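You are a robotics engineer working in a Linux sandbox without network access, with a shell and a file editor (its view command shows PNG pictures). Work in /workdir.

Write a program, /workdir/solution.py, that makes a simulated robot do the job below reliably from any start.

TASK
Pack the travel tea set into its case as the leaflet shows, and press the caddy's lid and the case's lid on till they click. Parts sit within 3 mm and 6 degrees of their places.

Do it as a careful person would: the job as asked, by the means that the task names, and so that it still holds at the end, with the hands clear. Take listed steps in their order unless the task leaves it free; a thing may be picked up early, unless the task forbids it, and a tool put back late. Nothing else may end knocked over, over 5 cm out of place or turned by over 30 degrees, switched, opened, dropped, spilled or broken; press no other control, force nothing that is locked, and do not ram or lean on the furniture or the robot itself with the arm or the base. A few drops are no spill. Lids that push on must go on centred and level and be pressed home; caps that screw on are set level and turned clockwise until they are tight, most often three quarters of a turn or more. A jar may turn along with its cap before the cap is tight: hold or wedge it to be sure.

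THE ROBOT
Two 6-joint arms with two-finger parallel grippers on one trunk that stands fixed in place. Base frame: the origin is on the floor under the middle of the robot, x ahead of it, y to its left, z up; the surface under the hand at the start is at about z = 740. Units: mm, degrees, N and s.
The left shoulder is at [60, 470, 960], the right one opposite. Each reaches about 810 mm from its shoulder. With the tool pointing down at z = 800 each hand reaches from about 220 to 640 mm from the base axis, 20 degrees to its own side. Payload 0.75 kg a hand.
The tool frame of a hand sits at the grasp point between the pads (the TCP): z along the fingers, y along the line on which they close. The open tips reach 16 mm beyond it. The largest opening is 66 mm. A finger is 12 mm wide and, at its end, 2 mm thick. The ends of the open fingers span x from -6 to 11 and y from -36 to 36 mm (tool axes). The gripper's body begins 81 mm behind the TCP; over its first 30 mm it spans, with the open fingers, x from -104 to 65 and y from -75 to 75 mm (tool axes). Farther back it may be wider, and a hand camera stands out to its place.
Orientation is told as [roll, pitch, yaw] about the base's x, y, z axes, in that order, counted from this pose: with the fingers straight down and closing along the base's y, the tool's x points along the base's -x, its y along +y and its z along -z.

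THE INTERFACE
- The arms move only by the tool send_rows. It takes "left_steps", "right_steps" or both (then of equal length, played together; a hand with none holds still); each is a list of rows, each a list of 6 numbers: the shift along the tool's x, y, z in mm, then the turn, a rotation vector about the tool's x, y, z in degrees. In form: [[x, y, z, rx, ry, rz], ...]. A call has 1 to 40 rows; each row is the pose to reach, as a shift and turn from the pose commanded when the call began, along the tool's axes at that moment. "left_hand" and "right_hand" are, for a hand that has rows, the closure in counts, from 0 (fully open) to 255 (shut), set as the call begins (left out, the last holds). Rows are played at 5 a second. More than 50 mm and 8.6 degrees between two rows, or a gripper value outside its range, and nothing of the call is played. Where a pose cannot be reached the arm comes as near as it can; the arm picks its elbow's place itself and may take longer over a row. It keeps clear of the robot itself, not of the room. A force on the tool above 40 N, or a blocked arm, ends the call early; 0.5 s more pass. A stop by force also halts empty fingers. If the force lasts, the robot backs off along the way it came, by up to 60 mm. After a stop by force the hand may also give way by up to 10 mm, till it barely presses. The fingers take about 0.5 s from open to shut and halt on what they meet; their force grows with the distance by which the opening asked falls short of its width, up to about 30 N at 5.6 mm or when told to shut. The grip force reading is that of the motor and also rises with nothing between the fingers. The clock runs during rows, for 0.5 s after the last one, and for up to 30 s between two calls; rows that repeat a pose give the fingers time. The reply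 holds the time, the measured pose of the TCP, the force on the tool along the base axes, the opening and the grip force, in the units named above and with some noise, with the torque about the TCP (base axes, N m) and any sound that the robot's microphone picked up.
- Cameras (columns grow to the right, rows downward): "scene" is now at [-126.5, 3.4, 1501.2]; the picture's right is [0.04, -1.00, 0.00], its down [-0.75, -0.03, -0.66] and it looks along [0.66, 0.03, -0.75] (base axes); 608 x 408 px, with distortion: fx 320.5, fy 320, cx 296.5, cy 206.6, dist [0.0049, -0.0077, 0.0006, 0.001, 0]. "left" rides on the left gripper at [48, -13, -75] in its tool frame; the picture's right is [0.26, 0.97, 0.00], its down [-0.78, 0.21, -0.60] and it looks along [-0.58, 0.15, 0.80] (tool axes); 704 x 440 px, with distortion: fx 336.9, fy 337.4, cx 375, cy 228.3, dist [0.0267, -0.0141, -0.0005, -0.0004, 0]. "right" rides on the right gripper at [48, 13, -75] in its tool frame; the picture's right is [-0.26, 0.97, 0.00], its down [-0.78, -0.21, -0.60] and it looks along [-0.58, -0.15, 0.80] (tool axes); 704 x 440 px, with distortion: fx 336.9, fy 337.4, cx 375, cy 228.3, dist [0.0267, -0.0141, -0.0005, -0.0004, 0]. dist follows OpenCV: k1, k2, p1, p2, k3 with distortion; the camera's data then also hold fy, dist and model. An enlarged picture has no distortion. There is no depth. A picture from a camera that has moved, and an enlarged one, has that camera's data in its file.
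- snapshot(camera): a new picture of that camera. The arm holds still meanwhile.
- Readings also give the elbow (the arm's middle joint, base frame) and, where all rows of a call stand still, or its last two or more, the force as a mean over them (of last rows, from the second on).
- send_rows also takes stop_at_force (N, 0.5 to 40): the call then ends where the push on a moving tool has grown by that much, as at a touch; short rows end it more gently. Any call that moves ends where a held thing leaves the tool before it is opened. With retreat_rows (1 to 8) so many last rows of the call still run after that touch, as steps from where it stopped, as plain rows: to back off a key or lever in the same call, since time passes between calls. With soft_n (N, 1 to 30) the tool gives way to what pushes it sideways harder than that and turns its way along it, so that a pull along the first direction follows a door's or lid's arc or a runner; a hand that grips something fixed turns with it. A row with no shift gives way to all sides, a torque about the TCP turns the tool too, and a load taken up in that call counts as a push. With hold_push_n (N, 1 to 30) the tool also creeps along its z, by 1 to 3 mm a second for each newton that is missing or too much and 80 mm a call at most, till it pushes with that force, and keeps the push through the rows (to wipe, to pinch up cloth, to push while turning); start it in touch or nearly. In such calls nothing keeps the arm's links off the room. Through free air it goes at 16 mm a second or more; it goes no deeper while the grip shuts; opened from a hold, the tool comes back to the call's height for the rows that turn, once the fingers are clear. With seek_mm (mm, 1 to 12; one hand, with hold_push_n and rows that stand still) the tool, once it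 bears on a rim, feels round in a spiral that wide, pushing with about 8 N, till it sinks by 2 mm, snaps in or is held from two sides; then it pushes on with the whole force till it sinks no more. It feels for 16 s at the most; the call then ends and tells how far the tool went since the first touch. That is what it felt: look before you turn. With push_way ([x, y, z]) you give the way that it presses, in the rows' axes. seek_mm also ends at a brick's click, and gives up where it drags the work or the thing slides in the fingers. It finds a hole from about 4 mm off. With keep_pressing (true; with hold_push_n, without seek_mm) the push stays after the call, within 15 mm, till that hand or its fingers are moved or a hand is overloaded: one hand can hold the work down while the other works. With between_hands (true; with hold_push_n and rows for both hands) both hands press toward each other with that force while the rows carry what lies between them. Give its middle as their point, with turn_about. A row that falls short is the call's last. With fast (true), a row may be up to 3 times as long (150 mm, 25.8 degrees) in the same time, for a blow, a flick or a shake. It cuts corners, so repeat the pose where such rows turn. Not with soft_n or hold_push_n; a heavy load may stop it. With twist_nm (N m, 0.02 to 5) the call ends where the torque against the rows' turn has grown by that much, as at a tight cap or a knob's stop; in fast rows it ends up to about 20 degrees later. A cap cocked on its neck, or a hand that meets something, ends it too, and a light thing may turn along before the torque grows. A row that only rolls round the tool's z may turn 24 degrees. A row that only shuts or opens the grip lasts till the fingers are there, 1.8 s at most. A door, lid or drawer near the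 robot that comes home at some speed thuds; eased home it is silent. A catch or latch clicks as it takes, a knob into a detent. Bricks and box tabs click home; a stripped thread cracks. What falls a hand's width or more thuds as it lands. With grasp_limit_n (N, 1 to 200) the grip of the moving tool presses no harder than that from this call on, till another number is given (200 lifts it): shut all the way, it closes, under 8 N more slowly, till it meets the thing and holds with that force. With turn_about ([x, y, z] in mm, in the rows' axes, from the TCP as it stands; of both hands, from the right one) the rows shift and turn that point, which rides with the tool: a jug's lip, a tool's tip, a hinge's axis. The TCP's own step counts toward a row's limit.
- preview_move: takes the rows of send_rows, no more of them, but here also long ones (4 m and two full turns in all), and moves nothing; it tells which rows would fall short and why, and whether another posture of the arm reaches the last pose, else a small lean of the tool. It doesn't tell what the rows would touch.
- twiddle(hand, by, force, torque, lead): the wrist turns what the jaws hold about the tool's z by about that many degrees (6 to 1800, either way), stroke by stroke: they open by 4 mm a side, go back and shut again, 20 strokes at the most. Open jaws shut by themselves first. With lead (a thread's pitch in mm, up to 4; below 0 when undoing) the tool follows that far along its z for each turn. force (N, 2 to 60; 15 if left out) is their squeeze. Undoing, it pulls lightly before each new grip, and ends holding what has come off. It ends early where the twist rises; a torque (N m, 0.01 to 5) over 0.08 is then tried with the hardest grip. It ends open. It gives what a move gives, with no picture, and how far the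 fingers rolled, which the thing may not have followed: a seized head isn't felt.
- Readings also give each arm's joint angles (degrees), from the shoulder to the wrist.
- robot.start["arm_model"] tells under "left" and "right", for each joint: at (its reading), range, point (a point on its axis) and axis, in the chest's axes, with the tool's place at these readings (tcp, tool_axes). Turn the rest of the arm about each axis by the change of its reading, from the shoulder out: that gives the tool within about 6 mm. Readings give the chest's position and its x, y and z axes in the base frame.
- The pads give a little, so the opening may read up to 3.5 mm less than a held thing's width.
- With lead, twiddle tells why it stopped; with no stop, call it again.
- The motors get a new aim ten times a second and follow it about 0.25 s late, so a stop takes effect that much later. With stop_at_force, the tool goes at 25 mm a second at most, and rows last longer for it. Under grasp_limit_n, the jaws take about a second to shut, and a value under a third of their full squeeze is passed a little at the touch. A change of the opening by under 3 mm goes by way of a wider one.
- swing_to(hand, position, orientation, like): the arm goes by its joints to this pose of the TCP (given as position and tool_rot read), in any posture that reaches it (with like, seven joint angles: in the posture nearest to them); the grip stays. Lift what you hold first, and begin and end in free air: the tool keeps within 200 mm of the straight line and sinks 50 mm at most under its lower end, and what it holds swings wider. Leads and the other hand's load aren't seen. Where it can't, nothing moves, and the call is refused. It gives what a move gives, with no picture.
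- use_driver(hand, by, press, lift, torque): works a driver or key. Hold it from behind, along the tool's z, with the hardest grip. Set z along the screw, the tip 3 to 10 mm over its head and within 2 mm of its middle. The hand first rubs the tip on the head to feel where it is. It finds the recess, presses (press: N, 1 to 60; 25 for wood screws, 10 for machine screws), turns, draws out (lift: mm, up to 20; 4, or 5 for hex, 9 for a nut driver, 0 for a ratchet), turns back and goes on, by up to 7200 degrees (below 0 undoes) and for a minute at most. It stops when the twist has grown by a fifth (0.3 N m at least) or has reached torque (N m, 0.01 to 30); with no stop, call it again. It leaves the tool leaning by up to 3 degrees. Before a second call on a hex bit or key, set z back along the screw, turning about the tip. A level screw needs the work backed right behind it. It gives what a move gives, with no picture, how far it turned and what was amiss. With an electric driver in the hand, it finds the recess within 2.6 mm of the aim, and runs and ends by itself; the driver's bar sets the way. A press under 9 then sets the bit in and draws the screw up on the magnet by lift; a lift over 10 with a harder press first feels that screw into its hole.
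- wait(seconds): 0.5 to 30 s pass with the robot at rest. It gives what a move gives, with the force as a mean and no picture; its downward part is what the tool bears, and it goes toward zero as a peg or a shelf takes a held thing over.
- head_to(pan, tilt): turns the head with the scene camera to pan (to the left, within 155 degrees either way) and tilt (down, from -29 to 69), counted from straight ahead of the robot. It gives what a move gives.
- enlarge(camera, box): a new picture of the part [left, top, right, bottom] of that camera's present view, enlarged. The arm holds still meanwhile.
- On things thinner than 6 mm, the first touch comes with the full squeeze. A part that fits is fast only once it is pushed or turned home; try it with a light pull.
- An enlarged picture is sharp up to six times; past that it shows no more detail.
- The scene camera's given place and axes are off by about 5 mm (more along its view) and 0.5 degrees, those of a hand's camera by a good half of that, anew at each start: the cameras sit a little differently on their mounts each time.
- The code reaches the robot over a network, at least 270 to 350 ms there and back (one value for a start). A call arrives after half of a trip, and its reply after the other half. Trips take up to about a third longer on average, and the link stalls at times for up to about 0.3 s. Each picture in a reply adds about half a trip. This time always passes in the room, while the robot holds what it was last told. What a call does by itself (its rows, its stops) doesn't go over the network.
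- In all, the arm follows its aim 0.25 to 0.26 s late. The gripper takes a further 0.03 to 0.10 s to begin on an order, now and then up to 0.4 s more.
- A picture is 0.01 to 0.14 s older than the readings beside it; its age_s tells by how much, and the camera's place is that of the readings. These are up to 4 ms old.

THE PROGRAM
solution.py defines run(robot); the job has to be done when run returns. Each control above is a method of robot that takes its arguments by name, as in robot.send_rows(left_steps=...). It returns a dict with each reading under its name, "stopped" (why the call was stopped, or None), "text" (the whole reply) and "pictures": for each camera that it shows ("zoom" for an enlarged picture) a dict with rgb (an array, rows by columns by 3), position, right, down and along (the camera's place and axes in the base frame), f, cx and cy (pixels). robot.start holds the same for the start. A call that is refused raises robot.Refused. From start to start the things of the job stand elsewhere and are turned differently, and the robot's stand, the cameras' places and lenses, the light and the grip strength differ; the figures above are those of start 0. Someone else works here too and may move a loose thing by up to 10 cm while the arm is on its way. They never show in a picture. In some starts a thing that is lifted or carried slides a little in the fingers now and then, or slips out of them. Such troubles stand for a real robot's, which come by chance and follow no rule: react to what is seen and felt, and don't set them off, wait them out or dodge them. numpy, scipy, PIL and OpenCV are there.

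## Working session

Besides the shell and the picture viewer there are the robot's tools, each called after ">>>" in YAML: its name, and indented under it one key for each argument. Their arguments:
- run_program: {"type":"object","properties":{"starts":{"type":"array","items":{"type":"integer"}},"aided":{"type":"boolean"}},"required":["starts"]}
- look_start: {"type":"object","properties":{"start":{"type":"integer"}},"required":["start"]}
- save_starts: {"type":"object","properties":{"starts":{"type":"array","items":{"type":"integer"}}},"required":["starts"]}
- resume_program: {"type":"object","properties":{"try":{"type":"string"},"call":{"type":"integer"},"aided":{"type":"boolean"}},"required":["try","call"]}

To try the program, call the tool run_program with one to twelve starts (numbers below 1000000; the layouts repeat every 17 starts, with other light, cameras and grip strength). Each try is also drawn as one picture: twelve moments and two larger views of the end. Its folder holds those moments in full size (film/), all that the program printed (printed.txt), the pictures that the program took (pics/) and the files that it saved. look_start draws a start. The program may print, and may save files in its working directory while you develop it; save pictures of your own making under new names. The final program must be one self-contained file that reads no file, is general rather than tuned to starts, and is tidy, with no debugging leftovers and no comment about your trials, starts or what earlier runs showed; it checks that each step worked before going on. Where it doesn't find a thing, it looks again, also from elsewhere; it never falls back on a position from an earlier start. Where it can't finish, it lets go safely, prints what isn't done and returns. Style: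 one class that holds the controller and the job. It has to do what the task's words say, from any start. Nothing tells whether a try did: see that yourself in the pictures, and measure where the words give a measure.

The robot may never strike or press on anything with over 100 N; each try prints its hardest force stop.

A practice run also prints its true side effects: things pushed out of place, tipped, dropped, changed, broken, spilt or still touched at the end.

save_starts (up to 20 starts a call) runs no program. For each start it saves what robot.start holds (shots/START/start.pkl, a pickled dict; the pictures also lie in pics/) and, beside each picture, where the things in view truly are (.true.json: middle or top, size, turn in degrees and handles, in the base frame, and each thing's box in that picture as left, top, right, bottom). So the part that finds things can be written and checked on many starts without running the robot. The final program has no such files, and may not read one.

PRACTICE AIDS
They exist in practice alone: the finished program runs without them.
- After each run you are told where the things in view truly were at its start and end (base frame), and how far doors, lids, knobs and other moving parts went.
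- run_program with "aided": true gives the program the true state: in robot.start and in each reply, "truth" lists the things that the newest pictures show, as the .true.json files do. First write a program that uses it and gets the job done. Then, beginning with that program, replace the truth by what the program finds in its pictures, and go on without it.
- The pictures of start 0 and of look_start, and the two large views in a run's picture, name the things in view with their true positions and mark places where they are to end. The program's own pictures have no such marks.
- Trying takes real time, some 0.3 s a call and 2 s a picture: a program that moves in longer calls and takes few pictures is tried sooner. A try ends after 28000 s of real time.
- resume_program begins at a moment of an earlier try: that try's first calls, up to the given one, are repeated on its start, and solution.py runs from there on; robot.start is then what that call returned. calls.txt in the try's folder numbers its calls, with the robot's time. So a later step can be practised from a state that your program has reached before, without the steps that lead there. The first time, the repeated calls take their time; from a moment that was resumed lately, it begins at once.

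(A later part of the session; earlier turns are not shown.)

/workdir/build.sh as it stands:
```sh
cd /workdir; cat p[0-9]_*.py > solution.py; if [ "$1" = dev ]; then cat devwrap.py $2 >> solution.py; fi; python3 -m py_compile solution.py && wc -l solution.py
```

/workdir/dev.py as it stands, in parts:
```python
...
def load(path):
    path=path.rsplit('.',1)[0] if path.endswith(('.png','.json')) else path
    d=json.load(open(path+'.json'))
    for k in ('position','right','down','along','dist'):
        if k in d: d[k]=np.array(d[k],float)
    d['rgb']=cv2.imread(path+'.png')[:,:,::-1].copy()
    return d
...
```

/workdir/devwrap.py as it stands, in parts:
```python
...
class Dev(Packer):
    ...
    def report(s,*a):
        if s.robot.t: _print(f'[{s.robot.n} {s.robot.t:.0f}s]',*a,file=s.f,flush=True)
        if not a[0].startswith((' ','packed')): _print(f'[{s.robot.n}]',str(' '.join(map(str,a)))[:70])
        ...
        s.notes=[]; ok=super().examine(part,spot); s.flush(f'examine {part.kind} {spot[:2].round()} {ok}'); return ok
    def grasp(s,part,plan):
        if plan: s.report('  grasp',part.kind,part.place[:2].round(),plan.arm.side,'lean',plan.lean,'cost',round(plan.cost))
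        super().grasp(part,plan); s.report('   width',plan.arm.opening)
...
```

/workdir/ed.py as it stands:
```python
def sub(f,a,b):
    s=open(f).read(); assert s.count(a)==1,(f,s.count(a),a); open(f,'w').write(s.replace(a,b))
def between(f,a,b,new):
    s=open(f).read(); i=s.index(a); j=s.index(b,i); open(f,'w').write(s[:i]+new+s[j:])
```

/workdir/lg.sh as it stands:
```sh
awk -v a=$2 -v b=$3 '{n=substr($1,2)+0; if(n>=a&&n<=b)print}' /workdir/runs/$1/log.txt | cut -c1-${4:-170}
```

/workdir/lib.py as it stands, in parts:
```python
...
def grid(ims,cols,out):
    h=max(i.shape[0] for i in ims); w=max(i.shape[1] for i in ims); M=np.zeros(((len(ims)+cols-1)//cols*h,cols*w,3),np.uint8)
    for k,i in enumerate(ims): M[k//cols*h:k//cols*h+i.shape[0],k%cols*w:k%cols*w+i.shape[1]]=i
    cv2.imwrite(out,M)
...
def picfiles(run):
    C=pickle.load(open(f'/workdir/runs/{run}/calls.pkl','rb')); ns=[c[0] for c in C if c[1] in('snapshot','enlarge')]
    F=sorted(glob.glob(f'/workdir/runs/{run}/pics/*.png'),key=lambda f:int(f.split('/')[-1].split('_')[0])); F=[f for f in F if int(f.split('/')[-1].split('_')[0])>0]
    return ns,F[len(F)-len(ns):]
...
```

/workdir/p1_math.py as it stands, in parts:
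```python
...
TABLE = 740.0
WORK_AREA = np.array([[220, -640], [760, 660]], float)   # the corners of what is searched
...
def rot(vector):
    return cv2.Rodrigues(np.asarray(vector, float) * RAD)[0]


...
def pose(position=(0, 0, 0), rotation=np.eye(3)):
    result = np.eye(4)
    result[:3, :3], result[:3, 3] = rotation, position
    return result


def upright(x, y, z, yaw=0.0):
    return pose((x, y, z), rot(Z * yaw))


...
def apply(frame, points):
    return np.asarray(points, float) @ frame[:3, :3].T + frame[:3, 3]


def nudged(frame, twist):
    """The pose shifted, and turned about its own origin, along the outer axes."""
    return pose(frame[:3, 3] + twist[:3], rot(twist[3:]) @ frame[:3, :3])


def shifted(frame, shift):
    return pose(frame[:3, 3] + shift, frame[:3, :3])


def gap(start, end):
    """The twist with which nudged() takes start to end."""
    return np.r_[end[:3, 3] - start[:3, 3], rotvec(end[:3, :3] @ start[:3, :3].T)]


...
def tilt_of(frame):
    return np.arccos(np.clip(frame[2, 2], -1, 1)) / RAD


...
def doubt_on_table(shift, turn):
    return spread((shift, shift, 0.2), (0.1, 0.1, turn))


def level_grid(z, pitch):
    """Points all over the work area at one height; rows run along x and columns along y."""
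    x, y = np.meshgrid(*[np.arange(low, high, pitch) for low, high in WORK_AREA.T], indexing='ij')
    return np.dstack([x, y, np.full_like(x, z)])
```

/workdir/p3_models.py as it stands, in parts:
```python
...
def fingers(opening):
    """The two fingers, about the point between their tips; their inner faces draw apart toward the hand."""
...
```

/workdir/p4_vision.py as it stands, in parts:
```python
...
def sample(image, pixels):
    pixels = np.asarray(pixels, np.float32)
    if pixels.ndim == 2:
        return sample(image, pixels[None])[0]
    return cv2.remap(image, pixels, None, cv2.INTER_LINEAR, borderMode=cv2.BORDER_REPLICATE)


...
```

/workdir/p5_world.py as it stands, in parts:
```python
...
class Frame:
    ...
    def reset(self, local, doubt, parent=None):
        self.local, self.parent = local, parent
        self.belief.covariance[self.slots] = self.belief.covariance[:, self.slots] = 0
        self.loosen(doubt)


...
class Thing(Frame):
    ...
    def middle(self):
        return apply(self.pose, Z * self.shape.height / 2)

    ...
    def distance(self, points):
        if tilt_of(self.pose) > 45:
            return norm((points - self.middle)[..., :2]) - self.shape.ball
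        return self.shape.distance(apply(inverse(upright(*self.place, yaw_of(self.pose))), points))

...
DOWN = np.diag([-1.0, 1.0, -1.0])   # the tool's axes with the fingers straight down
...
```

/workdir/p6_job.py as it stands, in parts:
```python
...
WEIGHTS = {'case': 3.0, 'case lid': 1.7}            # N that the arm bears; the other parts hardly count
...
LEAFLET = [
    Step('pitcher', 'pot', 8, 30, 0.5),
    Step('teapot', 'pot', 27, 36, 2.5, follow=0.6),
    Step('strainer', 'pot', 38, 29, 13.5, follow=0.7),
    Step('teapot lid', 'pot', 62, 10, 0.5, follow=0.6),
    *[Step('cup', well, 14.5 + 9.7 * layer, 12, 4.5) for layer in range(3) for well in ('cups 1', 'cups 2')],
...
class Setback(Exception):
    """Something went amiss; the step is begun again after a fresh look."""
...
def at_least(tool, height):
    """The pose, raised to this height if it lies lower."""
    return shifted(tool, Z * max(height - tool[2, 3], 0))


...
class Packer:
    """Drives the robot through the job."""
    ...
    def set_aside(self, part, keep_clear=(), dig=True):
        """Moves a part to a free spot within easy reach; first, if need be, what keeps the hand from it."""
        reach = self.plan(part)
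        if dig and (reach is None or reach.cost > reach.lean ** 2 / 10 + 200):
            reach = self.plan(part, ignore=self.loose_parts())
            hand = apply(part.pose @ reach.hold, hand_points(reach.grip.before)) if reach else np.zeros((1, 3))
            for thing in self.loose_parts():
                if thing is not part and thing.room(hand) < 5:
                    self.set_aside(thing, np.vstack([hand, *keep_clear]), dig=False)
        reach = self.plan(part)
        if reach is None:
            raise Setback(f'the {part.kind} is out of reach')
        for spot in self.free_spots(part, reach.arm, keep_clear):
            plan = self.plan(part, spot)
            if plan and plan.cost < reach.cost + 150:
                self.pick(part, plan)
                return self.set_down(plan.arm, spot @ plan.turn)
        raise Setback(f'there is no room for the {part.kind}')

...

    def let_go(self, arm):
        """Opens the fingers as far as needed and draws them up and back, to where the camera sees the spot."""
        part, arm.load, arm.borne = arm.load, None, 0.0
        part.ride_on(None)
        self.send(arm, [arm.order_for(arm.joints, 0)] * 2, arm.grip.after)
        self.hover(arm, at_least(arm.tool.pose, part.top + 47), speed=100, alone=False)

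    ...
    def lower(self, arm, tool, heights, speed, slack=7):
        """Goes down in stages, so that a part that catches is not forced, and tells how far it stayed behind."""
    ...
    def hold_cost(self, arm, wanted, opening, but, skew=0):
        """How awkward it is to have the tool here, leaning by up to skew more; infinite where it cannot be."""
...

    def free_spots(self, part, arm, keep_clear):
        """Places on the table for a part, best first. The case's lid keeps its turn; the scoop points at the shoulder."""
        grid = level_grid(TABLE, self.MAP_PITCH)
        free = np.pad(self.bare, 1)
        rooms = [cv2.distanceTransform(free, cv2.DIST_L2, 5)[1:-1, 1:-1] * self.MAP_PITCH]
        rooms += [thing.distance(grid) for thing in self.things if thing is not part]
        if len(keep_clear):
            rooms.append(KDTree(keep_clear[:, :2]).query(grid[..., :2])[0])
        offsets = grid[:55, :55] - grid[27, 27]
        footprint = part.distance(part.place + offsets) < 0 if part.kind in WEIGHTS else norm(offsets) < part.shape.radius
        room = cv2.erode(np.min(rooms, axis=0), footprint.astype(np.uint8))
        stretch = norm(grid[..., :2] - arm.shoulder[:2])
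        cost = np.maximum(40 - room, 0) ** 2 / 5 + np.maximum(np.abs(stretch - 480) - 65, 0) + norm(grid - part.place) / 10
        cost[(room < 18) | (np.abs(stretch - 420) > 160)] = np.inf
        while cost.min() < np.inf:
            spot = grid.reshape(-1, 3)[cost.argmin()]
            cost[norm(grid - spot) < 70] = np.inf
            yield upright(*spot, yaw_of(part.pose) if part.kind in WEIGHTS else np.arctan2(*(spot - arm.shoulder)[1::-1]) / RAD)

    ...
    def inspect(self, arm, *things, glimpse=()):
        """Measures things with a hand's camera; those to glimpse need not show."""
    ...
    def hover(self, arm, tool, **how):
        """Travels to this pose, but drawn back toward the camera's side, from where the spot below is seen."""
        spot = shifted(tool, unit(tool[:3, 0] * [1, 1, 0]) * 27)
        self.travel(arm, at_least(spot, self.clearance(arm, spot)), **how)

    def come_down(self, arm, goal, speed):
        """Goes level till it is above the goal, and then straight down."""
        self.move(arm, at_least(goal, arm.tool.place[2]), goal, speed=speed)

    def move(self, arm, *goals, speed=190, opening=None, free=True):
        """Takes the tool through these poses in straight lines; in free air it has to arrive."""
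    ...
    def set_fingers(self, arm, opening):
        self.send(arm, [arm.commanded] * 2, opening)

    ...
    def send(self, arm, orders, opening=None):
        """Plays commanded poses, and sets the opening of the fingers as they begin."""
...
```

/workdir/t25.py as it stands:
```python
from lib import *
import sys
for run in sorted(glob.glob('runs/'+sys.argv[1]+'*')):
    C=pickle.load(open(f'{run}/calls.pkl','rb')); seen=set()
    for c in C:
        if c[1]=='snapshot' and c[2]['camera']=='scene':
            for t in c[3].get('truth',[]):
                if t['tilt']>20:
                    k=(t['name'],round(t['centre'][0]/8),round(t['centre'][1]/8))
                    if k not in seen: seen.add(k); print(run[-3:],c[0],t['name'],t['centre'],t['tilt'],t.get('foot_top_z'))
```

```bash
cd /workdir && cat > t28.py <<'EOF'
from lib import *
ims=[]
for run,lo,hi,k in (('039_start242',500,540,2),('039_start237',440,453,1),('039_start240',130,160,0)):
    P=dict(zip(*picfiles(run))); ns=[n for n in P if lo<=n<=hi and 'zoom' not in P[n] and 'scene' not in P[n]]
    print(run,ns)
    for n in (ns[-k:] if k else ns[6:7]): ims.append(cv2.imread(P[n]))
grid(ims,2,'v/a.png')
EOF
python3 t28.py
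```

```text
039_start242 [501, 505, 507, 509, 511, 513, 515, 517, 519, 521, 523, 527, 531, 533]
039_start237 [440, 442, 444, 446, 448, 452]
039_start240 [139, 141, 143, 145, 147, 149, 153, 155, 157, 159]
```

View /workdir/v/a.png

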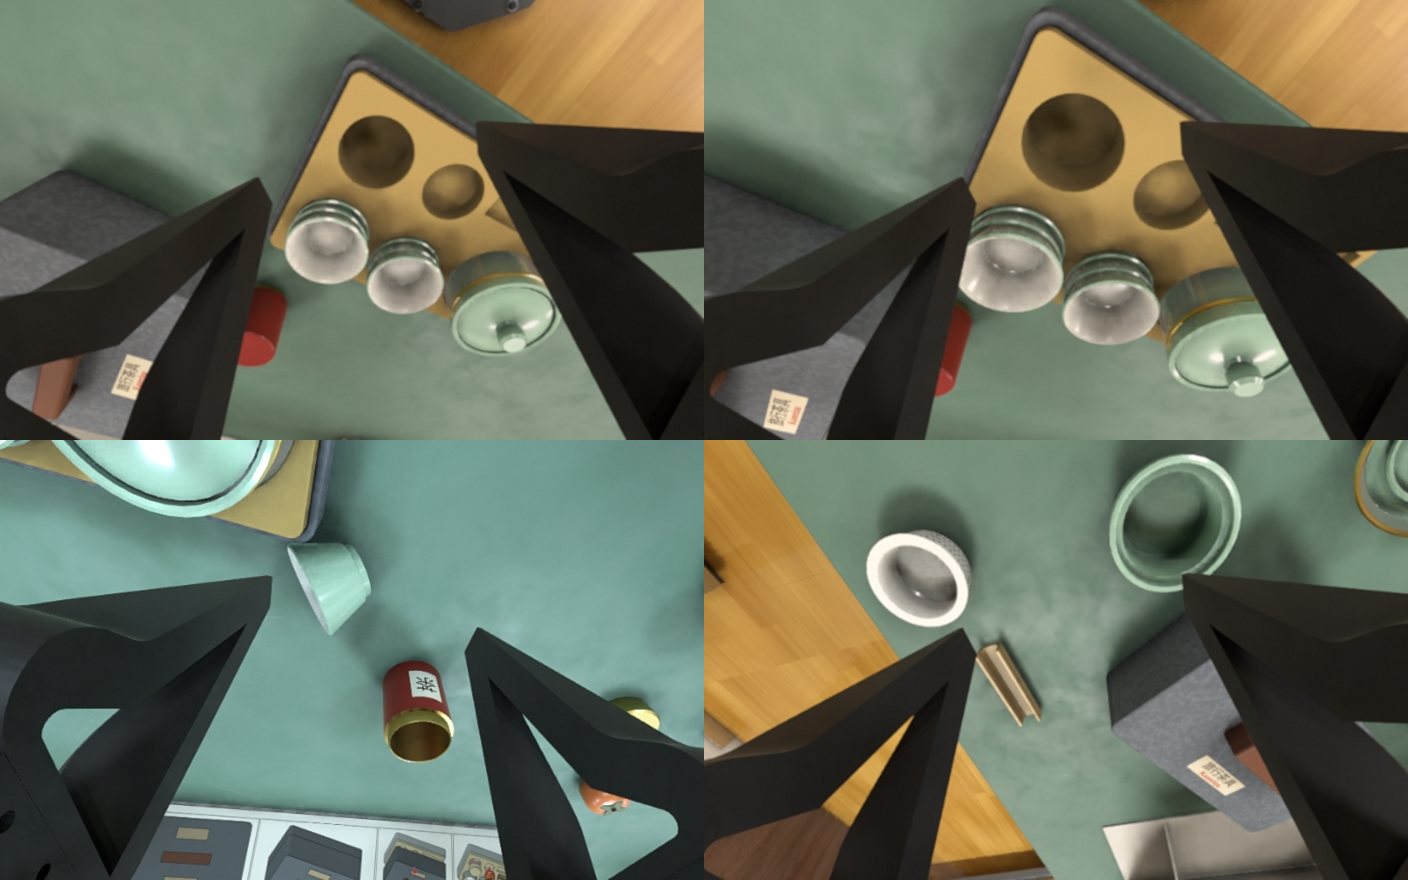

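```bash
cd /workdir && mkdir -p bak9 && cp p[0-9]_*.py bak9/ && cat > e_.py <<'EOF'
from ed import *
f='p6_job.py'
sub(f,'''        if reach is None:
            raise Setback(f'the {part.kind} is out of reach')
''','''        if reach is None:
            if part.kind not in WEIGHTS:
                self.dislodge(part)
            raise Setback(f'the {part.kind} could not be taken where it was')
''')
sub(f,'''    def let_go(self, arm):''','''    def dislodge(self, part):
        """Eases a small part toward free table with the shut fingers."""
        room, strokes = self.room_map(part), []
        for arm, bearing, yaw in product(self.arms, range(0, 360, 20), range(0, 360, 90)):
            track = upright(*part.middle[:2], TABLE + 12, bearing)
            ends = [track @ pose(X * along, rot(Z * yaw) @ DOWN) for along in (-part.shape.ball - 7, 15)]
            cells = (apply(track, [X * 35, X * 60])[:, :2] - WORK_AREA[0]) / self.MAP_PITCH
            cost = sum(self.hold_cost(arm, end, 0, [part], skew=15) for end in ends)
            strokes.append((cost - 10 * np.minimum(sample(room, cells[:, ::-1]), 60).sum(), arm, *ends))
        cost, arm, start, end = min(strokes, key=lambda stroke: stroke[0])
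        if cost == np.inf:
            return
        part.shaken = True
        self.hover(arm, at_least(start, part.top + 55))
        self.inspect(arm, part)
        self.set_fingers(arm, 0)
        self.come_down(arm, at_least(start, part.top + 5), speed=70)
        if self.lower(arm, start, [10, 0], speed=30) < 7:
            self.move(arm, end, speed=20, free=False)
            part.reset(shifted(part.pose, (end - start)[:3, 3]), doubt_on_table(40, 20))

    def let_go(self, arm):''')
between(f,"    def free_spots(self, part, arm, keep_clear):","        offsets = grid[:55, :55]",'''    def room_map(self, part, keep_clear=()):
        """How far each point of the chart is from all that a part has to keep off."""
        grid = level_grid(TABLE, self.MAP_PITCH)
        rooms = [cv2.distanceTransform(np.pad(self.bare, 1), cv2.DIST_L2, 5)[1:-1, 1:-1] * self.MAP_PITCH]
        rooms += [thing.distance(grid) for thing in self.things if thing is not part]
        if len(keep_clear):
            rooms.append(KDTree(keep_clear[:, :2]).query(grid[..., :2])[0])
        return np.min(rooms, axis=0)

    def free_spots(self, part, arm, keep_clear):
        """Places on the table for a part, best first. The case's lid keeps its turn; the scoop points at the shoulder."""
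        grid = level_grid(TABLE, self.MAP_PITCH)
''')
sub(f,"room = cv2.erode(np.min(rooms, axis=0), footprint.astype(np.uint8))","room = cv2.erode(self.room_map(part, keep_clear), footprint.astype(np.uint8))")
sub('devwrap.py',"    def grasp(s,part,plan):","""    def dislodge(s,part):
        a=part.middle; s.report('dislodge',part.kind,a.round()); super().dislodge(part); s.report('  pushed',(part.middle-a).round())
    def grasp(s,part,plan):""")
EOF
python3 e_.py && cat > x7.py <<'EOF'

# ---- test: only the cups; let go of them over the edge of the case
def _move(s,arm,*goals,**k):
    if not hasattr(s,'rng'): s.rng=np.random.default_rng(int(abs(s.robot.start['left_position'][1])*10+s.robot.start['right_position'][0]*10)); s.drops=0
    if k.get('speed')==76 and arm.load.kind=='cup' and s.in_work is arm.load and len(s.stacks['pot'])==4 and s.drops<3 and tilt_of(arm.load.pose)<20 and not hasattr(arm.load,'dropped'):
        d=np.array([s.case.distance(apply(g,arm.load.local[:3,3])) for g in goals]); want=s.rng.uniform(0,16)
        if d[0]>want>d[-1]:
            n=int(np.argmax(d<want)); w=(d[n-1]-want)/(d[n-1]-d[n]); s.drops+=1; arm.load.dropped=1
            Packer.move(s,arm,*goals[:n],nudged(goals[n-1],gap(goals[n-1],goals[n])*w),**k)
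            s.report('DROP',arm.load.kind,(arm.load.place-Z*TABLE).round(),round(want))
            s.send(arm,[arm.commanded]*2,min(66,arm.grip.width+12)); s.send(arm,[arm.commanded]*3,0)
    return Packer.move(s,arm,*goals,**k)
Dev.move=_move
del LEAFLET[10:]
_persist=Dev.persist
Dev.persist=lambda s,a,*b,tries=5: _persist(s,a,*b,tries=tries)
EOF
bash build.sh dev x7.py; grep -n "def apply" -A3 p1_math.py
```

```text
1842 solution.py
48:def apply(frame, points):
49-    return np.asarray(points, float) @ frame[:3, :3].T + frame[:3, 3]
50-
51-
```

>>> run_program:
  starts: [244,245,246,247,248,249]
  aided: true

```text
start 244: the program ran to its end; ended at 876 s after 488 calls; force stops 0; side effects: travel scoop on the floor; picture: runs/040_start244/film.png
truly, at the start (base frame, mm): fitted travel case middle [525.0, 30.0, 759.0], turned -90.0 degrees; glass pitcher middle [377.0, -174.0, 767.0], turned -104.0 degrees; travel teapot middle [349.0, -301.0, 763.0], turned 18.0 degrees; china strainer middle [409.0, -466.0, 755.0], turned 14.0 degrees; travel teapot lid middle [380.0, -8.0, 754.0], turned 59.0 degrees; travel cup middle [492.0, 195.0, 755.0], turned 103.0 degrees; travel cup middle [587.0, 302.0, 755.0], turned -178.0 degrees; travel cup middle [559.0, 427.0, 755.0], turned -1.0 degrees; travel cup middle [315.0, 222.0, 755.0], turned -12.0 degrees; travel cup middle [388.0, 475.0, 755.0], turned -120.0 degrees; travel cup middle [493.0, 279.0, 755.0], turned 74.0 degrees; pocket caddy middle [408.0, 120.0, 769.0], turned 133.0 degrees; clay persimmon middle [408.0, 319.0, 755.0], turned -82.0 degrees; bamboo leaf scoop middle [335.0, 126.0, 748.0], turned -70.0 degrees; pocket caddy lid middle [336.0, 345.0, 748.0], turned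 54.0 degrees; travel case lid middle [597.0, -243.0, 786.0], turned 44.0 degrees
truly, at the end (base frame, mm): fitted travel case middle [366.0, 11.0, 759.0], turned -91.0 degrees; glass pitcher middle [386.0, 71.0, 775.0], turned -31.0 degrees; travel teapot middle [386.0, 72.0, 790.0], turned 81.0 degrees; travel teapot lid middle [387.0, 72.0, 816.0], turned 58.0 degrees; travel cup middle [398.0, -62.0, 769.0], turned 157.0 degrees; travel cup middle [398.0, -62.0, 779.0], turned 117.0 degrees; travel cup middle [398.0, -2.0, 789.0], turned -62.0 degrees; travel cup middle [398.0, -2.0, 769.0], turned 11.0 degrees; travel cup middle [397.0, -61.0, 789.0], turned -163.0 degrees; travel cup middle [398.0, -2.0, 779.0], turned -20.0 degrees; pocket caddy middle [275.0, 107.0, 769.0], turned 121.0 degrees; clay persimmon middle [408.0, 319.0, 755.0], turned -82.0 degrees; pocket caddy lid middle [336.0, 345.0, 748.0], turned 54.0 degrees; travel case lid middle [597.0, -243.0, 786.0], turned 44.0 degrees; red tea bar middle [405.0, 745.0, 752.0], turned -3.0 degrees
[207] DROP cup [409. 134. 105.] 12
[209] setback: the cup slipped out of the fingers.
[233] setback: the cup slipped out of the fingers.
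[259] setback: the cup slipped out of the fingers.
[307] DROP cup [444. -17.  58.] 8
[309] setback: the cup slipped out of the fingers.
[370] DROP cup [452.  43. 102.] 15
[372] setback: the cup slipped out of the fingers.

start 245: the program ran to its end; ended at 1082 s after 573 calls; force stops 0; side effects: none; picture: runs/040_start245/film.png
truly, at the start (base frame, mm): fitted travel case middle [554.0, 16.0, 759.0], turned -100.0 degrees; glass pitcher middle [465.0, -224.0, 767.0], turned 165.0 degrees; travel teapot middle [369.0, -337.0, 763.0], turned -172.0 degrees; china strainer middle [391.0, -447.0, 755.0], turned -132.0 degrees; travel teapot lid middle [396.0, -109.0, 754.0], turned 154.0 degrees; travel cup middle [321.0, 99.0, 755.0], turned 18.0 degrees; travel cup middle [550.0, 209.0, 755.0], turned 178.0 degrees; travel cup middle [556.0, 303.0, 755.0], turned -170.0 degrees; travel cup middle [544.0, 465.0, 755.0], turned 25.0 degrees; travel cup middle [405.0, 168.0, 755.0], turned 177.0 degrees; travel cup middle [441.0, 322.0, 755.0], turned 169.0 degrees; pocket caddy middle [300.0, -109.0, 769.0], turned 2.0 degrees; clay persimmon middle [371.0, 445.0, 755.0], turned 113.0 degrees; bamboo leaf scoop middle [344.0, 9.0, 748.0], turned -46.0 degrees; pocket caddy lid middle [628.0, 422.0, 748.0], turned -17.0 degrees; travel case lid middle [616.0, -318.0, 786.0], turned -102.0 degrees
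truly, at the end (base frame, mm): fitted travel case middle [370.0, 11.0, 759.0], turned -89.0 degrees; glass pitcher middle [390.0, 72.0, 775.0], turned -121.0 degrees; travel teapot middle [389.0, 72.0, 790.0], turned -100.0 degrees; travel teapot lid middle [389.0, 72.0, 816.0], turned 167.0 degrees; travel cup middle [404.0, -59.0, 769.0], turned -43.0 degrees; travel cup middle [404.0, 0.0, 779.0], turned 66.0 degrees; travel cup middle [405.0, 0.0, 789.0], turned 144.0 degrees; travel cup middle [405.0, -59.0, 789.0], turned -35.0 degrees; travel cup middle [404.0, -1.0, 769.0], turned -92.0 degrees; travel cup middle [405.0, -59.0, 779.0], turned 126.0 degrees; pocket caddy middle [283.0, -137.0, 769.0], turned 20.0 degrees; clay persimmon middle [371.0, 445.0, 755.0], turned 113.0 degrees; bamboo leaf scoop middle [285.0, 19.0, 748.0], turned -91.0 degrees; pocket caddy lid middle [628.0, 422.0, 748.0], turned -17.0 degrees; travel case lid middle [616.0, -318.0, 786.0], turned -102.0 degrees; red tea bar middle [405.0, 695.0, 752.0], turned -3.0 degrees
[269] DROP cup [451.  60. 105.] 11
[271] setback: the cup slipped out of the fingers.
[321] DROP cup [442. -21.  56.] 5
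[323] setback: the cup slipped out of the fingers.
[373] setback: the fingers did not close on the cup.
[420] setback: the cup is not where it was.
[445] DROP cup [446.  27. 103.] 4
[447] setback: the cup slipped out of the fingers.

start 246: the program ran to its end; ended at 860 s after 454 calls; force stops 0; side effects: none; picture: runs/040_start246/film.png
truly, at the start (base frame, mm): fitted travel case middle [459.0, 82.0, 759.0], turned 87.0 degrees; glass pitcher middle [372.0, -157.0, 767.0], turned 40.0 degrees; travel teapot middle [429.0, -357.0, 763.0], turned -104.0 degrees; china strainer middle [303.0, -277.0, 755.0], turned 105.0 degrees; travel teapot lid middle [275.0, 61.0, 754.0], turned 168.0 degrees; travel cup middle [592.0, 486.0, 755.0], turned -14.0 degrees; travel cup middle [375.0, 559.0, 755.0], turned 22.0 degrees; travel cup middle [508.0, 248.0, 755.0], turned 9.0 degrees; travel cup middle [281.0, -30.0, 755.0], turned 85.0 degrees; travel cup middle [472.0, 337.0, 755.0], turned 26.0 degrees; travel cup middle [300.0, 365.0, 755.0], turned 97.0 degrees; pocket caddy middle [379.0, 409.0, 769.0], turned 94.0 degrees; clay persimmon middle [385.0, 303.0, 755.0], turned -46.0 degrees; bamboo leaf scoop middle [353.0, 236.0, 748.0], turned 168.0 degrees; pocket caddy lid middle [551.0, 574.0, 748.0], turned -68.0 degrees; travel case lid middle [585.0, -195.0, 786.0], turned -12.0 degrees
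truly, at the end (base frame, mm): fitted travel case middle [370.0, 32.0, 759.0], turned 90.0 degrees; glass pitcher middle [350.0, -29.0, 775.0], turned 64.0 degrees; travel teapot middle [349.0, -28.0, 790.0], turned -62.0 degrees; travel teapot lid middle [349.0, -30.0, 816.0], turned 169.0 degrees; travel cup middle [338.0, 43.0, 789.0], turned -61.0 degrees; travel cup middle [336.0, 104.0, 789.0], turned -54.0 degrees; travel cup middle [338.0, 43.0, 769.0], turned -129.0 degrees; travel cup middle [337.0, 104.0, 779.0], turned 87.0 degrees; travel cup middle [337.0, 104.0, 769.0], turned 27.0 degrees; travel cup middle [338.0, 42.0, 779.0], turned 104.0 degrees; pocket caddy middle [379.0, 409.0, 769.0], turned 94.0 degrees; clay persimmon middle [385.0, 303.0, 755.0], turned -46.0 degrees; bamboo leaf scoop middle [353.0, 236.0, 748.0], turned 168.0 degrees; pocket caddy lid middle [551.0, 574.0, 748.0], turned -68.0 degrees; travel case lid middle [585.0, -195.0, 786.0], turned -12.0 degrees
[206] DROP cup [438.  78.  53.] 2
[208] setback: the cup slipped out of the fingers.
[301] DROP cup [383. 157.  51.] 12
[303] setback: the cup slipped out of the fingers.
[346] DROP cup [301. 154.  60.] 10
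[348] setback: the cup slipped out of the fingers.

start 247: the program ran to its end; ended at 1518 s after 671 calls; force stops 0; side effects: none; picture: runs/040_start247/film.png
truly, at the start (base frame, mm): fitted travel case middle [500.0, -68.0, 759.0], turned -92.0 degrees; glass pitcher middle [365.0, -192.0, 767.0], turned -11.0 degrees; travel teapot middle [358.0, -308.0, 763.0], turned -110.0 degrees; china strainer middle [393.0, -465.0, 755.0], turned 145.0 degrees; travel teapot lid middle [367.0, -48.0, 754.0], turned 158.0 degrees; travel cup middle [439.0, 137.0, 755.0], turned 166.0 degrees; travel cup middle [587.0, 182.0, 755.0], turned 123.0 degrees; travel cup middle [588.0, 345.0, 755.0], turned 68.0 degrees; travel cup middle [672.0, -87.0, 755.0], turned -2.0 degrees; travel cup middle [558.0, 472.0, 755.0], turned 143.0 degrees; travel cup middle [468.0, 357.0, 755.0], turned -178.0 degrees; pocket caddy middle [392.0, 253.0, 769.0], turned 56.0 degrees; clay persimmon middle [314.0, 259.0, 755.0], turned -137.0 degrees; bamboo leaf scoop middle [489.0, 231.0, 748.0], turned 9.0 degrees; pocket caddy lid middle [354.0, 130.0, 748.0], turned -2.0 degrees; travel case lid middle [605.0, -370.0, 786.0], turned 20.0 degrees
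truly, at the end (base frame, mm): fitted travel case middle [363.0, 12.0, 759.0], turned -91.0 degrees; glass pitcher middle [384.0, 73.0, 775.0], turned 48.0 degrees; travel teapot middle [384.0, 73.0, 790.0], turned -35.0 degrees; travel teapot lid middle [384.0, 73.0, 816.0], turned 160.0 degrees; travel cup middle [508.0, 27.0, 755.0], turned 21.0 degrees; travel cup middle [495.0, 84.0, 759.0], turned 144.0 degrees; travel cup middle [588.0, 345.0, 755.0], turned 68.0 degrees; travel cup middle [396.0, 0.0, 769.0], turned 126.0 degrees; travel cup middle [558.0, 472.0, 755.0], turned 143.0 degrees; travel cup middle [468.0, 357.0, 755.0], turned -178.0 degrees; pocket caddy middle [392.0, 253.0, 769.0], turned 56.0 degrees; clay persimmon middle [314.0, 259.0, 755.0], turned -137.0 degrees; bamboo leaf scoop middle [489.0, 231.0, 748.0], turned 9.0 degrees; pocket caddy lid middle [354.0, 145.0, 748.0], turned -4.0 degrees; travel case lid middle [604.0, -369.0, 786.0], turned 20.0 degrees; red tea bar middle [405.0, 695.0, 752.0], turned -3.0 degrees
[242] DROP cup [444.  25. 102.] 5
[244] setback: the cup slipped out of the fingers.
[289] DROP cup [449.  16.  92.] 11
[291] setback: the cup slipped out of the fingers.
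[338] dislodge cup [476.  44. 759.]
[345] setback: the cup could not be taken where it was.
[430] DROP cup [452. -36.  47.] 15
[432] setback: the cup slipped out of the fingers.
[499] setback: the cup is not where it was.
[540] setback: the cup is not where it was.
[587] setback: the cup is not where it was.
[628] setback: the cup is not where it was.
[669] setback: the cup is not where it was.
[669] giving up: the cup is not where it was. Not done: cup, cup, cup, cup,

start 248: the program ran to its end; ended at 789 s after 440 calls; force stops 0; side effects: none; picture: runs/040_start248/film.png
truly, at the start (base frame, mm): fitted travel case middle [556.0, 7.0, 759.0], turned 94.0 degrees; glass pitcher middle [403.0, -211.0, 767.0], turned 139.0 degrees; travel teapot middle [368.0, -336.0, 763.0], turned -76.0 degrees; china strainer middle [471.0, -478.0, 755.0], turned -151.0 degrees; travel teapot lid middle [381.0, -30.0, 754.0], turned 68.0 degrees; travel cup middle [523.0, 176.0, 755.0], turned -103.0 degrees; travel cup middle [317.0, 123.0, 755.0], turned -92.0 degrees; travel cup middle [394.0, 72.0, 755.0], turned 7.0 degrees; travel cup middle [411.0, 183.0, 755.0], turned 43.0 degrees; travel cup middle [467.0, 297.0, 755.0], turned -162.0 degrees; travel cup middle [447.0, 388.0, 755.0], turned 180.0 degrees; pocket caddy middle [341.0, -115.0, 769.0], turned 119.0 degrees; clay persimmon middle [338.0, 404.0, 755.0], turned 52.0 degrees; bamboo leaf scoop middle [634.0, 202.0, 748.0], turned -96.0 degrees; pocket caddy lid middle [587.0, 353.0, 748.0], turned -152.0 degrees; travel case lid middle [621.0, -335.0, 786.0], turned 7.0 degrees
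truly, at the end (base frame, mm): fitted travel case middle [363.0, 10.0, 759.0], turned 90.0 degrees; glass pitcher middle [344.0, -51.0, 775.0], turned 157.0 degrees; travel teapot middle [344.0, -52.0, 790.0], turned -43.0 degrees; travel teapot lid middle [343.0, -51.0, 816.0], turned 71.0 degrees; travel cup middle [330.0, 81.0, 769.0], turned -98.0 degrees; travel cup middle [330.0, 82.0, 779.0], turned -96.0 degrees; travel cup middle [330.0, 81.0, 789.0], turned -24.0 degrees; travel cup middle [330.0, 22.0, 769.0], turned 55.0 degrees; travel cup middle [330.0, 23.0, 779.0], turned -151.0 degrees; travel cup middle [330.0, 22.0, 789.0], turned 124.0 degrees; pocket caddy middle [302.0, -132.0, 769.0], turned 152.0 degrees; clay persimmon middle [338.0, 404.0, 755.0], turned 52.0 degrees; bamboo leaf scoop middle [634.0, 202.0, 748.0], turned -96.0 degrees; pocket caddy lid middle [587.0, 353.0, 748.0], turned -152.0 degrees; travel case lid middle [621.0, -335.0, 786.0], turned 7.0 degrees; red tea bar middle [405.0, 695.0, 752.0], turned -3.0 degrees
[230] DROP cup [337. 127.  53.] 7
[232] setback: the cup slipped out of the fingers.
[277] DROP cup [329. 132.  58.] 12
[279] setback: the cup slipped out of the fingers.
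[323] DROP cup [327. 126.  61.] 7
[325] setback: the cup slipped out of the fingers.

start 249: the program ran to its end; ended at 1253 s after 634 calls; force stops 0; side effects: none; picture: runs/040_start249/film.png
truly, at the start (base frame, mm): fitted travel case middle [492.0, 25.0, 759.0], turned -94.0 degrees; glass pitcher middle [295.0, -78.0, 767.0], turned -85.0 degrees; travel teapot middle [336.0, -315.0, 763.0], turned 28.0 degrees; china strainer middle [474.0, -285.0, 755.0], turned 133.0 degrees; travel teapot lid middle [359.0, -194.0, 754.0], turned -63.0 degrees; travel cup middle [562.0, 190.0, 755.0], turned 23.0 degrees; travel cup middle [500.0, 406.0, 755.0], turned 165.0 degrees; travel cup middle [432.0, 231.0, 755.0], turned 115.0 degrees; travel cup middle [281.0, 159.0, 755.0], turned 14.0 degrees; travel cup middle [316.0, 482.0, 755.0], turned 114.0 degrees; travel cup middle [545.0, 322.0, 755.0], turned -7.0 degrees; pocket caddy middle [339.0, 42.0, 769.0], turned 115.0 degrees; clay persimmon middle [336.0, 279.0, 755.0], turned 48.0 degrees; bamboo leaf scoop middle [352.0, 134.0, 748.0], turned -93.0 degrees; pocket caddy lid middle [377.0, 365.0, 748.0], turned 122.0 degrees; travel case lid middle [619.0, -228.0, 786.0], turned -87.0 degrees
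truly, at the end (base frame, mm): fitted travel case middle [371.0, 11.0, 761.0], turned -90.0 degrees; glass pitcher middle [392.0, 72.0, 777.0], turned -53.0 degrees; travel teapot middle [393.0, 73.0, 791.0], turned 87.0 degrees; travel teapot lid middle [393.0, 72.0, 817.0], turned -47.0 degrees; travel cup middle [479.0, -31.0, 759.0], turned -57.0 degrees; travel cup middle [405.0, -61.0, 780.0], turned 119.0 degrees; travel cup middle [403.0, -1.0, 770.0], turned -144.0 degrees; travel cup middle [404.0, -61.0, 770.0], turned -50.0 degrees; travel cup middle [405.0, -61.0, 790.0], turned 51.0 degrees; travel cup middle [404.0, -2.0, 780.0], turned -68.0 degrees; pocket caddy middle [280.0, 36.0, 769.0], turned 105.0 degrees; clay persimmon middle [336.0, 279.0, 755.0], turned 48.0 degrees; bamboo leaf scoop middle [305.0, 142.0, 748.0], turned -131.0 degrees; pocket caddy lid middle [377.0, 365.0, 748.0], turned 122.0 degrees; travel case lid middle [621.0, -229.0, 786.0], turned -85.0 degrees; red tea bar middle [355.0, 745.0, 752.0], turned -3.0 degrees
[223] setback: the cup is not where it was.
[245] DROP cup [442.  55. 107.] 6
[247] setback: the cup slipped out of the fingers.
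[300] DROP cup [447. -23.  52.] 10
[302] setback: the cup slipped out of the fingers.
[342] DROP cup [441.   9.  62.] 3
[344] setback: the cup slipped out of the fingers.
[528] setback: the cup is not to be seen.
[557] setback: the cup is not where it was.
```

```bash
cd /workdir; python3 - <<'EOF'
import pickle
C=pickle.load(open('/workdir/runs/040_start244/calls.pkl','rb')); last=None
for c in C:
    for t in c[3].get('truth',[]):
        if 'scoop' in t['name']:
            k=[round(v/4) for v in t['centre']]
            if k!=last: print(c[0],t['centre'],t['yaw'],t['tilt']); last=k
            n=c[0]
print('last seen',n)
EOF
grep -n "grasp\|HEARD\|DROP\|setback" runs/040_start244/log.txt | head -24 | cut -c1-110
```

```text
1 [335.0, 126.0, 748.0] -70.0 0
52 [276.0, 126.0, 11.0] 140.0 90
last seen 211
6:[20 36s]   grasp teapot lid [380.  -6.] right lean 0 cost 0
15:[42 74s]   grasp case [525.  30.] left lean 10 cost 23
19:[52 97s]   HEARD thud
21:[57 103s]   grasp pitcher [ 378. -174.] right lean 5 cost 18
35:[90 158s]   grasp teapot [ 349. -301.] right lean 10 cost 24
48:[124 215s]   grasp strainer [ 409. -466.] right lean 10 cost 25
61:[158 274s]   grasp teapot lid [ 481. -175.] right lean 15 cost 34
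74:[192 329s]   grasp cup [315. 223.] left lean 5 cost 3
79:[207 360s] DROP cup [409. 134. 105.] 12
80:[209 364s] setback: the cup slipped out of the fingers.
83:[220 377s]   grasp cup [410. 182.] left lean 5 cost 4
88:[233 409s] setback: the cup slipped out of the fingers.
91:[244 422s]   grasp cup [411. 182.] left lean 5 cost 9
97:[259 457s] setback: the cup slipped out of the fingers.
100:[270 471s]   grasp cup [464. 138.] left lean 5 cost 5
113:[295 526s]   grasp cup [493. 195.] left lean 15 cost 30
118:[307 550s] DROP cup [444. -17.  58.] 8
119:[309 553s] setback: the cup slipped out of the fingers.
122:[321 568s]   grasp cup [463. -22.] right lean 5 cost 41
135:[354 627s]   grasp cup [494. 279.] left lean 5 cost 4
140:[370 659s] DROP cup [452.  43. 102.] 15
141:[372 662s] setback: the cup slipped out of the fingers.
144:[383 677s]   grasp cup [464.  41.] left lean 0 cost 41
157:[413 737s]   grasp cup [588. 303.] left lean 15 cost 31
```

```bash
cd /workdir && bash lg.sh 040_start249 340 395 170 | grep -v "identify" | head -14; echo ...; bash lg.sh 040_start249 520 640 200 | grep -v "identify\|lower\|width" | cut -c1-170 | head -40
```

```text
[341 620s]     see cup 0.57/79 [-2.5 -1.1 0.4] t0/0
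[342 628s] DROP cup [441.   9.  62.] 3
[344 631s] setback: the cup slipped out of the fingers.
[384 715s]     examine cup [465.  23.] True cup 0.74/72 [-2.5 -0.6 -1.3] t2/0
[388 736s]     examine cup [ 531. -106.] False 
[390 750s]     examine cup [ 497. -145.] False 
[392 764s]     examine cup [ 497. -304.] False 
[394 778s]     examine cup [ 715. -386.] False 
[394 778s]   grasp cup [465.  23.] left lean 10 cost 197
...
[524 1017s]     see case 0.79/47 [-1.8 -0.9 -1.2] t1/2 | cup 0.67/31 [-2.1 -0.9 -0.6] t1/2 | cup 0.67/62 [-1.3 -1.3 -1.7] t2/3
[524 1017s]   sits cup [-0.2 -1.2  4.5] 1.5
[528 1022s]     see case 0.77/80 [-2.1 -1.1 -1.2] t1/2 | cup 0.84/72 [-2.6 -0.8 -0.6] t1/2
[528 1022s]   sits cup [-1.2 -0.5  0.6] 1.4
[528 1022s] packed: cup
[528 1022s] setback: the cup is not to be seen.
[555 1071s]     examine cup [ 638. -224.] False 
[555 1071s]   grasp cup [ 638. -224.] right lean 30 cost 518
[557 1084s]     see cup 0.12/89 [ 159.1 -192.7  -4. ] t0/66
[557 1084s] setback: the cup is not where it was.
[594 1156s]     examine cup [ 536. -106.] False 
[596 1168s]     examine cup [ 497. -150.] False 
[598 1182s]     examine cup [ 502. -309.] False 
[598 1182s]     examine cup [724. -63.] False 
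[602 1198s]   sits cup [-2.  57.7  2.9] 2.6
[602 1198s]   grasp cup [400.  -5.] right lean 0 cost 14
[606 1210s]     see case 0.75/62 [-2.3 -1.2 -0.9] t1/2 | cup 0.76/71 [-3.5 -0.3 0.1] t2/2 | cup 0.83/30 [-3.6 -2.1 2. ] t3/2 | cup 0.79/39 [-2.7 -0.8 -0.7] t1/2
[608 1212s]     see cup 0.70/38 [-2.9 -1. -0.1] t2/2
[616 1225s]     see cup 0.63/62 [-3.1 -1. -0.1] t1/2
[618 1228s]     see cup none | case 0.84/54 [-2.3 -1.2 -0.9] t1/2 | cup 0.60/62 [-3.3 -0.9 -0.6] t2/3
[620 1231s]     see case 0.81/51 [-2.5 -1.2 -0.9] t1/2 | cup 0.67/28 [-3.3 -0.5 -0.8] t1/2 | cup 0.62/62 [-3.6 -1.  0.2] t2/2
[628 1242s]     see case 0.80/50 [-2.5 -1.4 -0.9] t1/2 | cup 0.68/28 [-3.4 -0.7 -0.6] t1/2 | cup 0.63/62 [-3.4 -1.4 -0.1] t2/2
[628 1242s]   sits cup [ 0.5 -1.   5.8] 1.5
[632 1247s]     see case 0.83/86 [-2.5 -1.2 -1. ] t1/2 | cup 0.81/72 [-2.7 -0.9 -0.7] t1/2
[632 1247s]   sits cup [0.2 0.4 0.2] 1.5
[632 1247s] packed: cup
[634 1253s]   end
```

```bash
cd /workdir && grep -m2 identify runs/040_start244/log.txt | cut -c1-60; bash lg.sh 040_start247 289 545 150 | grep -v "identify\|lower\|width\|sits" | grep -v "see case" | head -44; python3 t25.py 040
```

```text
[10 5s]     identify 11 lost [] case 0.82/372 [4. 3.6 0. ] t
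[12 14s]     identify 4 lost [] cup 0.75/90 [ 2.1 3.9 -0. ] 
[289 526s] DROP cup [449.  16.  92.] 11
[291 529s] setback: the cup slipped out of the fingers.
[328 604s]     examine cup [ 599. -256.] False 
[330 616s]     examine cup [ 469. -304.] False 
[332 630s]     examine cup [ 469. -430.] False 
[334 642s]     examine cup [ 445. -353.] False 
[338 662s]     examine cup [474.  51.] True cup 0.66/90 [ 5.6 -1. -0.3] t67/67
[338 662s] dislodge cup [476.  44. 759.]
[340 682s]     see cup 0.63/53 [ 5.3 -1. -0.4] t67/67
[345 695s]   pushed [26. 45. -0.]
[345 695s] setback: the cup could not be taken where it was.
[383 774s]     examine cup [ 677. -384.] True cup 0.56/45 [ -17.4 -329.1  5.7] t65/0
[387 794s]     examine cup [502.  34.] False 
[389 810s]     examine cup [498. 222.] False 
[391 823s]     examine cup [652. 121.] False 
[391 823s]     examine cup [652.  14.] False 
[397 844s]   grasp cup [676. -90.] right lean 45 cost 215
[401 854s]     see cup 0.63/90 [ 4.6 -2.3 -0.1] t0/0
[410 867s]     see cup 0.56/77 [ 6.8 -2.  0.4] t1/0
[412 872s]     see cup 0.61/77 [ 5.3 0.8 -0.1] t0/1
[419 882s]     see cup 0.69/88 [ 4.5 -0.8 -0. ] t0/0
[419 882s]   grasp cup [ 515. -172.] right lean 5 cost 5
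[421 885s]     see cup 0.83/72 [ 4.4 -1.2 -0. ] t0/0
[423 888s]     see cup 0.72/72 [ 4.2 -1.2 0. ] t0/0
[429 897s]     see cup 0.57/62 [ 4.4 -1.1 -0.4] t1/0
[430 901s] DROP cup [452. -36.  47.] 15
[432 905s] setback: the cup slipped out of the fingers.
[469 979s]     examine cup [471. -34.] True cup 0.87/72 [ 5.4 -1. -0.4] t1/0
[471 995s]     examine cup [ 677. -384.] False 
[473 1010s]     examine cup [ 256. -188.] True cup 0.52/45 [-226.4 -137.   5.2] t67/0
[473 1010s]   grasp cup [472. -34.] right lean 5 cost 18
[475 1021s]     see cup 0.86/72 [ 5.3 -0.6 -0.4] t0/0
[477 1024s]     see cup 0.80/72 [ 5.2 -0.5 -0.3] t0/0
[484 1034s]     see cup 0.73/60 [ 4.8 -1.  0.3] t0/0
[497 1055s] packed: cup
[497 1055s]   grasp cup [ 226. -170.] right lean 30 cost 97
[499 1061s]     see cup 0.22/90 [-156.4 -170.2  -8.8] t67/0
[499 1061s] setback: the cup is not where it was.
[536 1134s]     examine cup [ 676. -383.] True cup 0.57/45 [ 146.3 -442.7  5.6] t65/180
[538 1150s]     examine cup [ 256. -188.] True cup 0.59/76 [-155.7 -167.4  -9.3] t69/0
[538 1150s]   grasp cup [ 226. -167.] right lean 35 cost 132
[540 1162s]     see cup 0.16/90 [-155.7 -167.4  -9.3] t69/0
[540 1162s] setback: the cup is not where it was.
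245 327 travel cup [456.0, -19.0, 760.0] 38 [727.0, 794.0]
246 211 travel cup [462.0, 75.0, 759.0] 66 [726.0, 792.0]
247 247 travel cup [503.0, 26.0, 755.0] 180 [740.0, 770.0]
247 294 travel cup [508.0, 27.0, 755.0] 180 [740.0, 770.0]
247 294 travel cup [470.0, 45.0, 759.0] 67 [720.0, 798.0]
247 349 travel cup [495.0, 84.0, 759.0] 67 [720.0, 798.0]
249 306 travel cup [462.0, -21.0, 760.0] 49 [728.0, 793.0]
249 348 travel cup [473.0, -26.0, 759.0] 66 [728.0, 790.0]
249 531 travel cup [479.0, -31.0, 759.0] 66 [725.0, 793.0]
```

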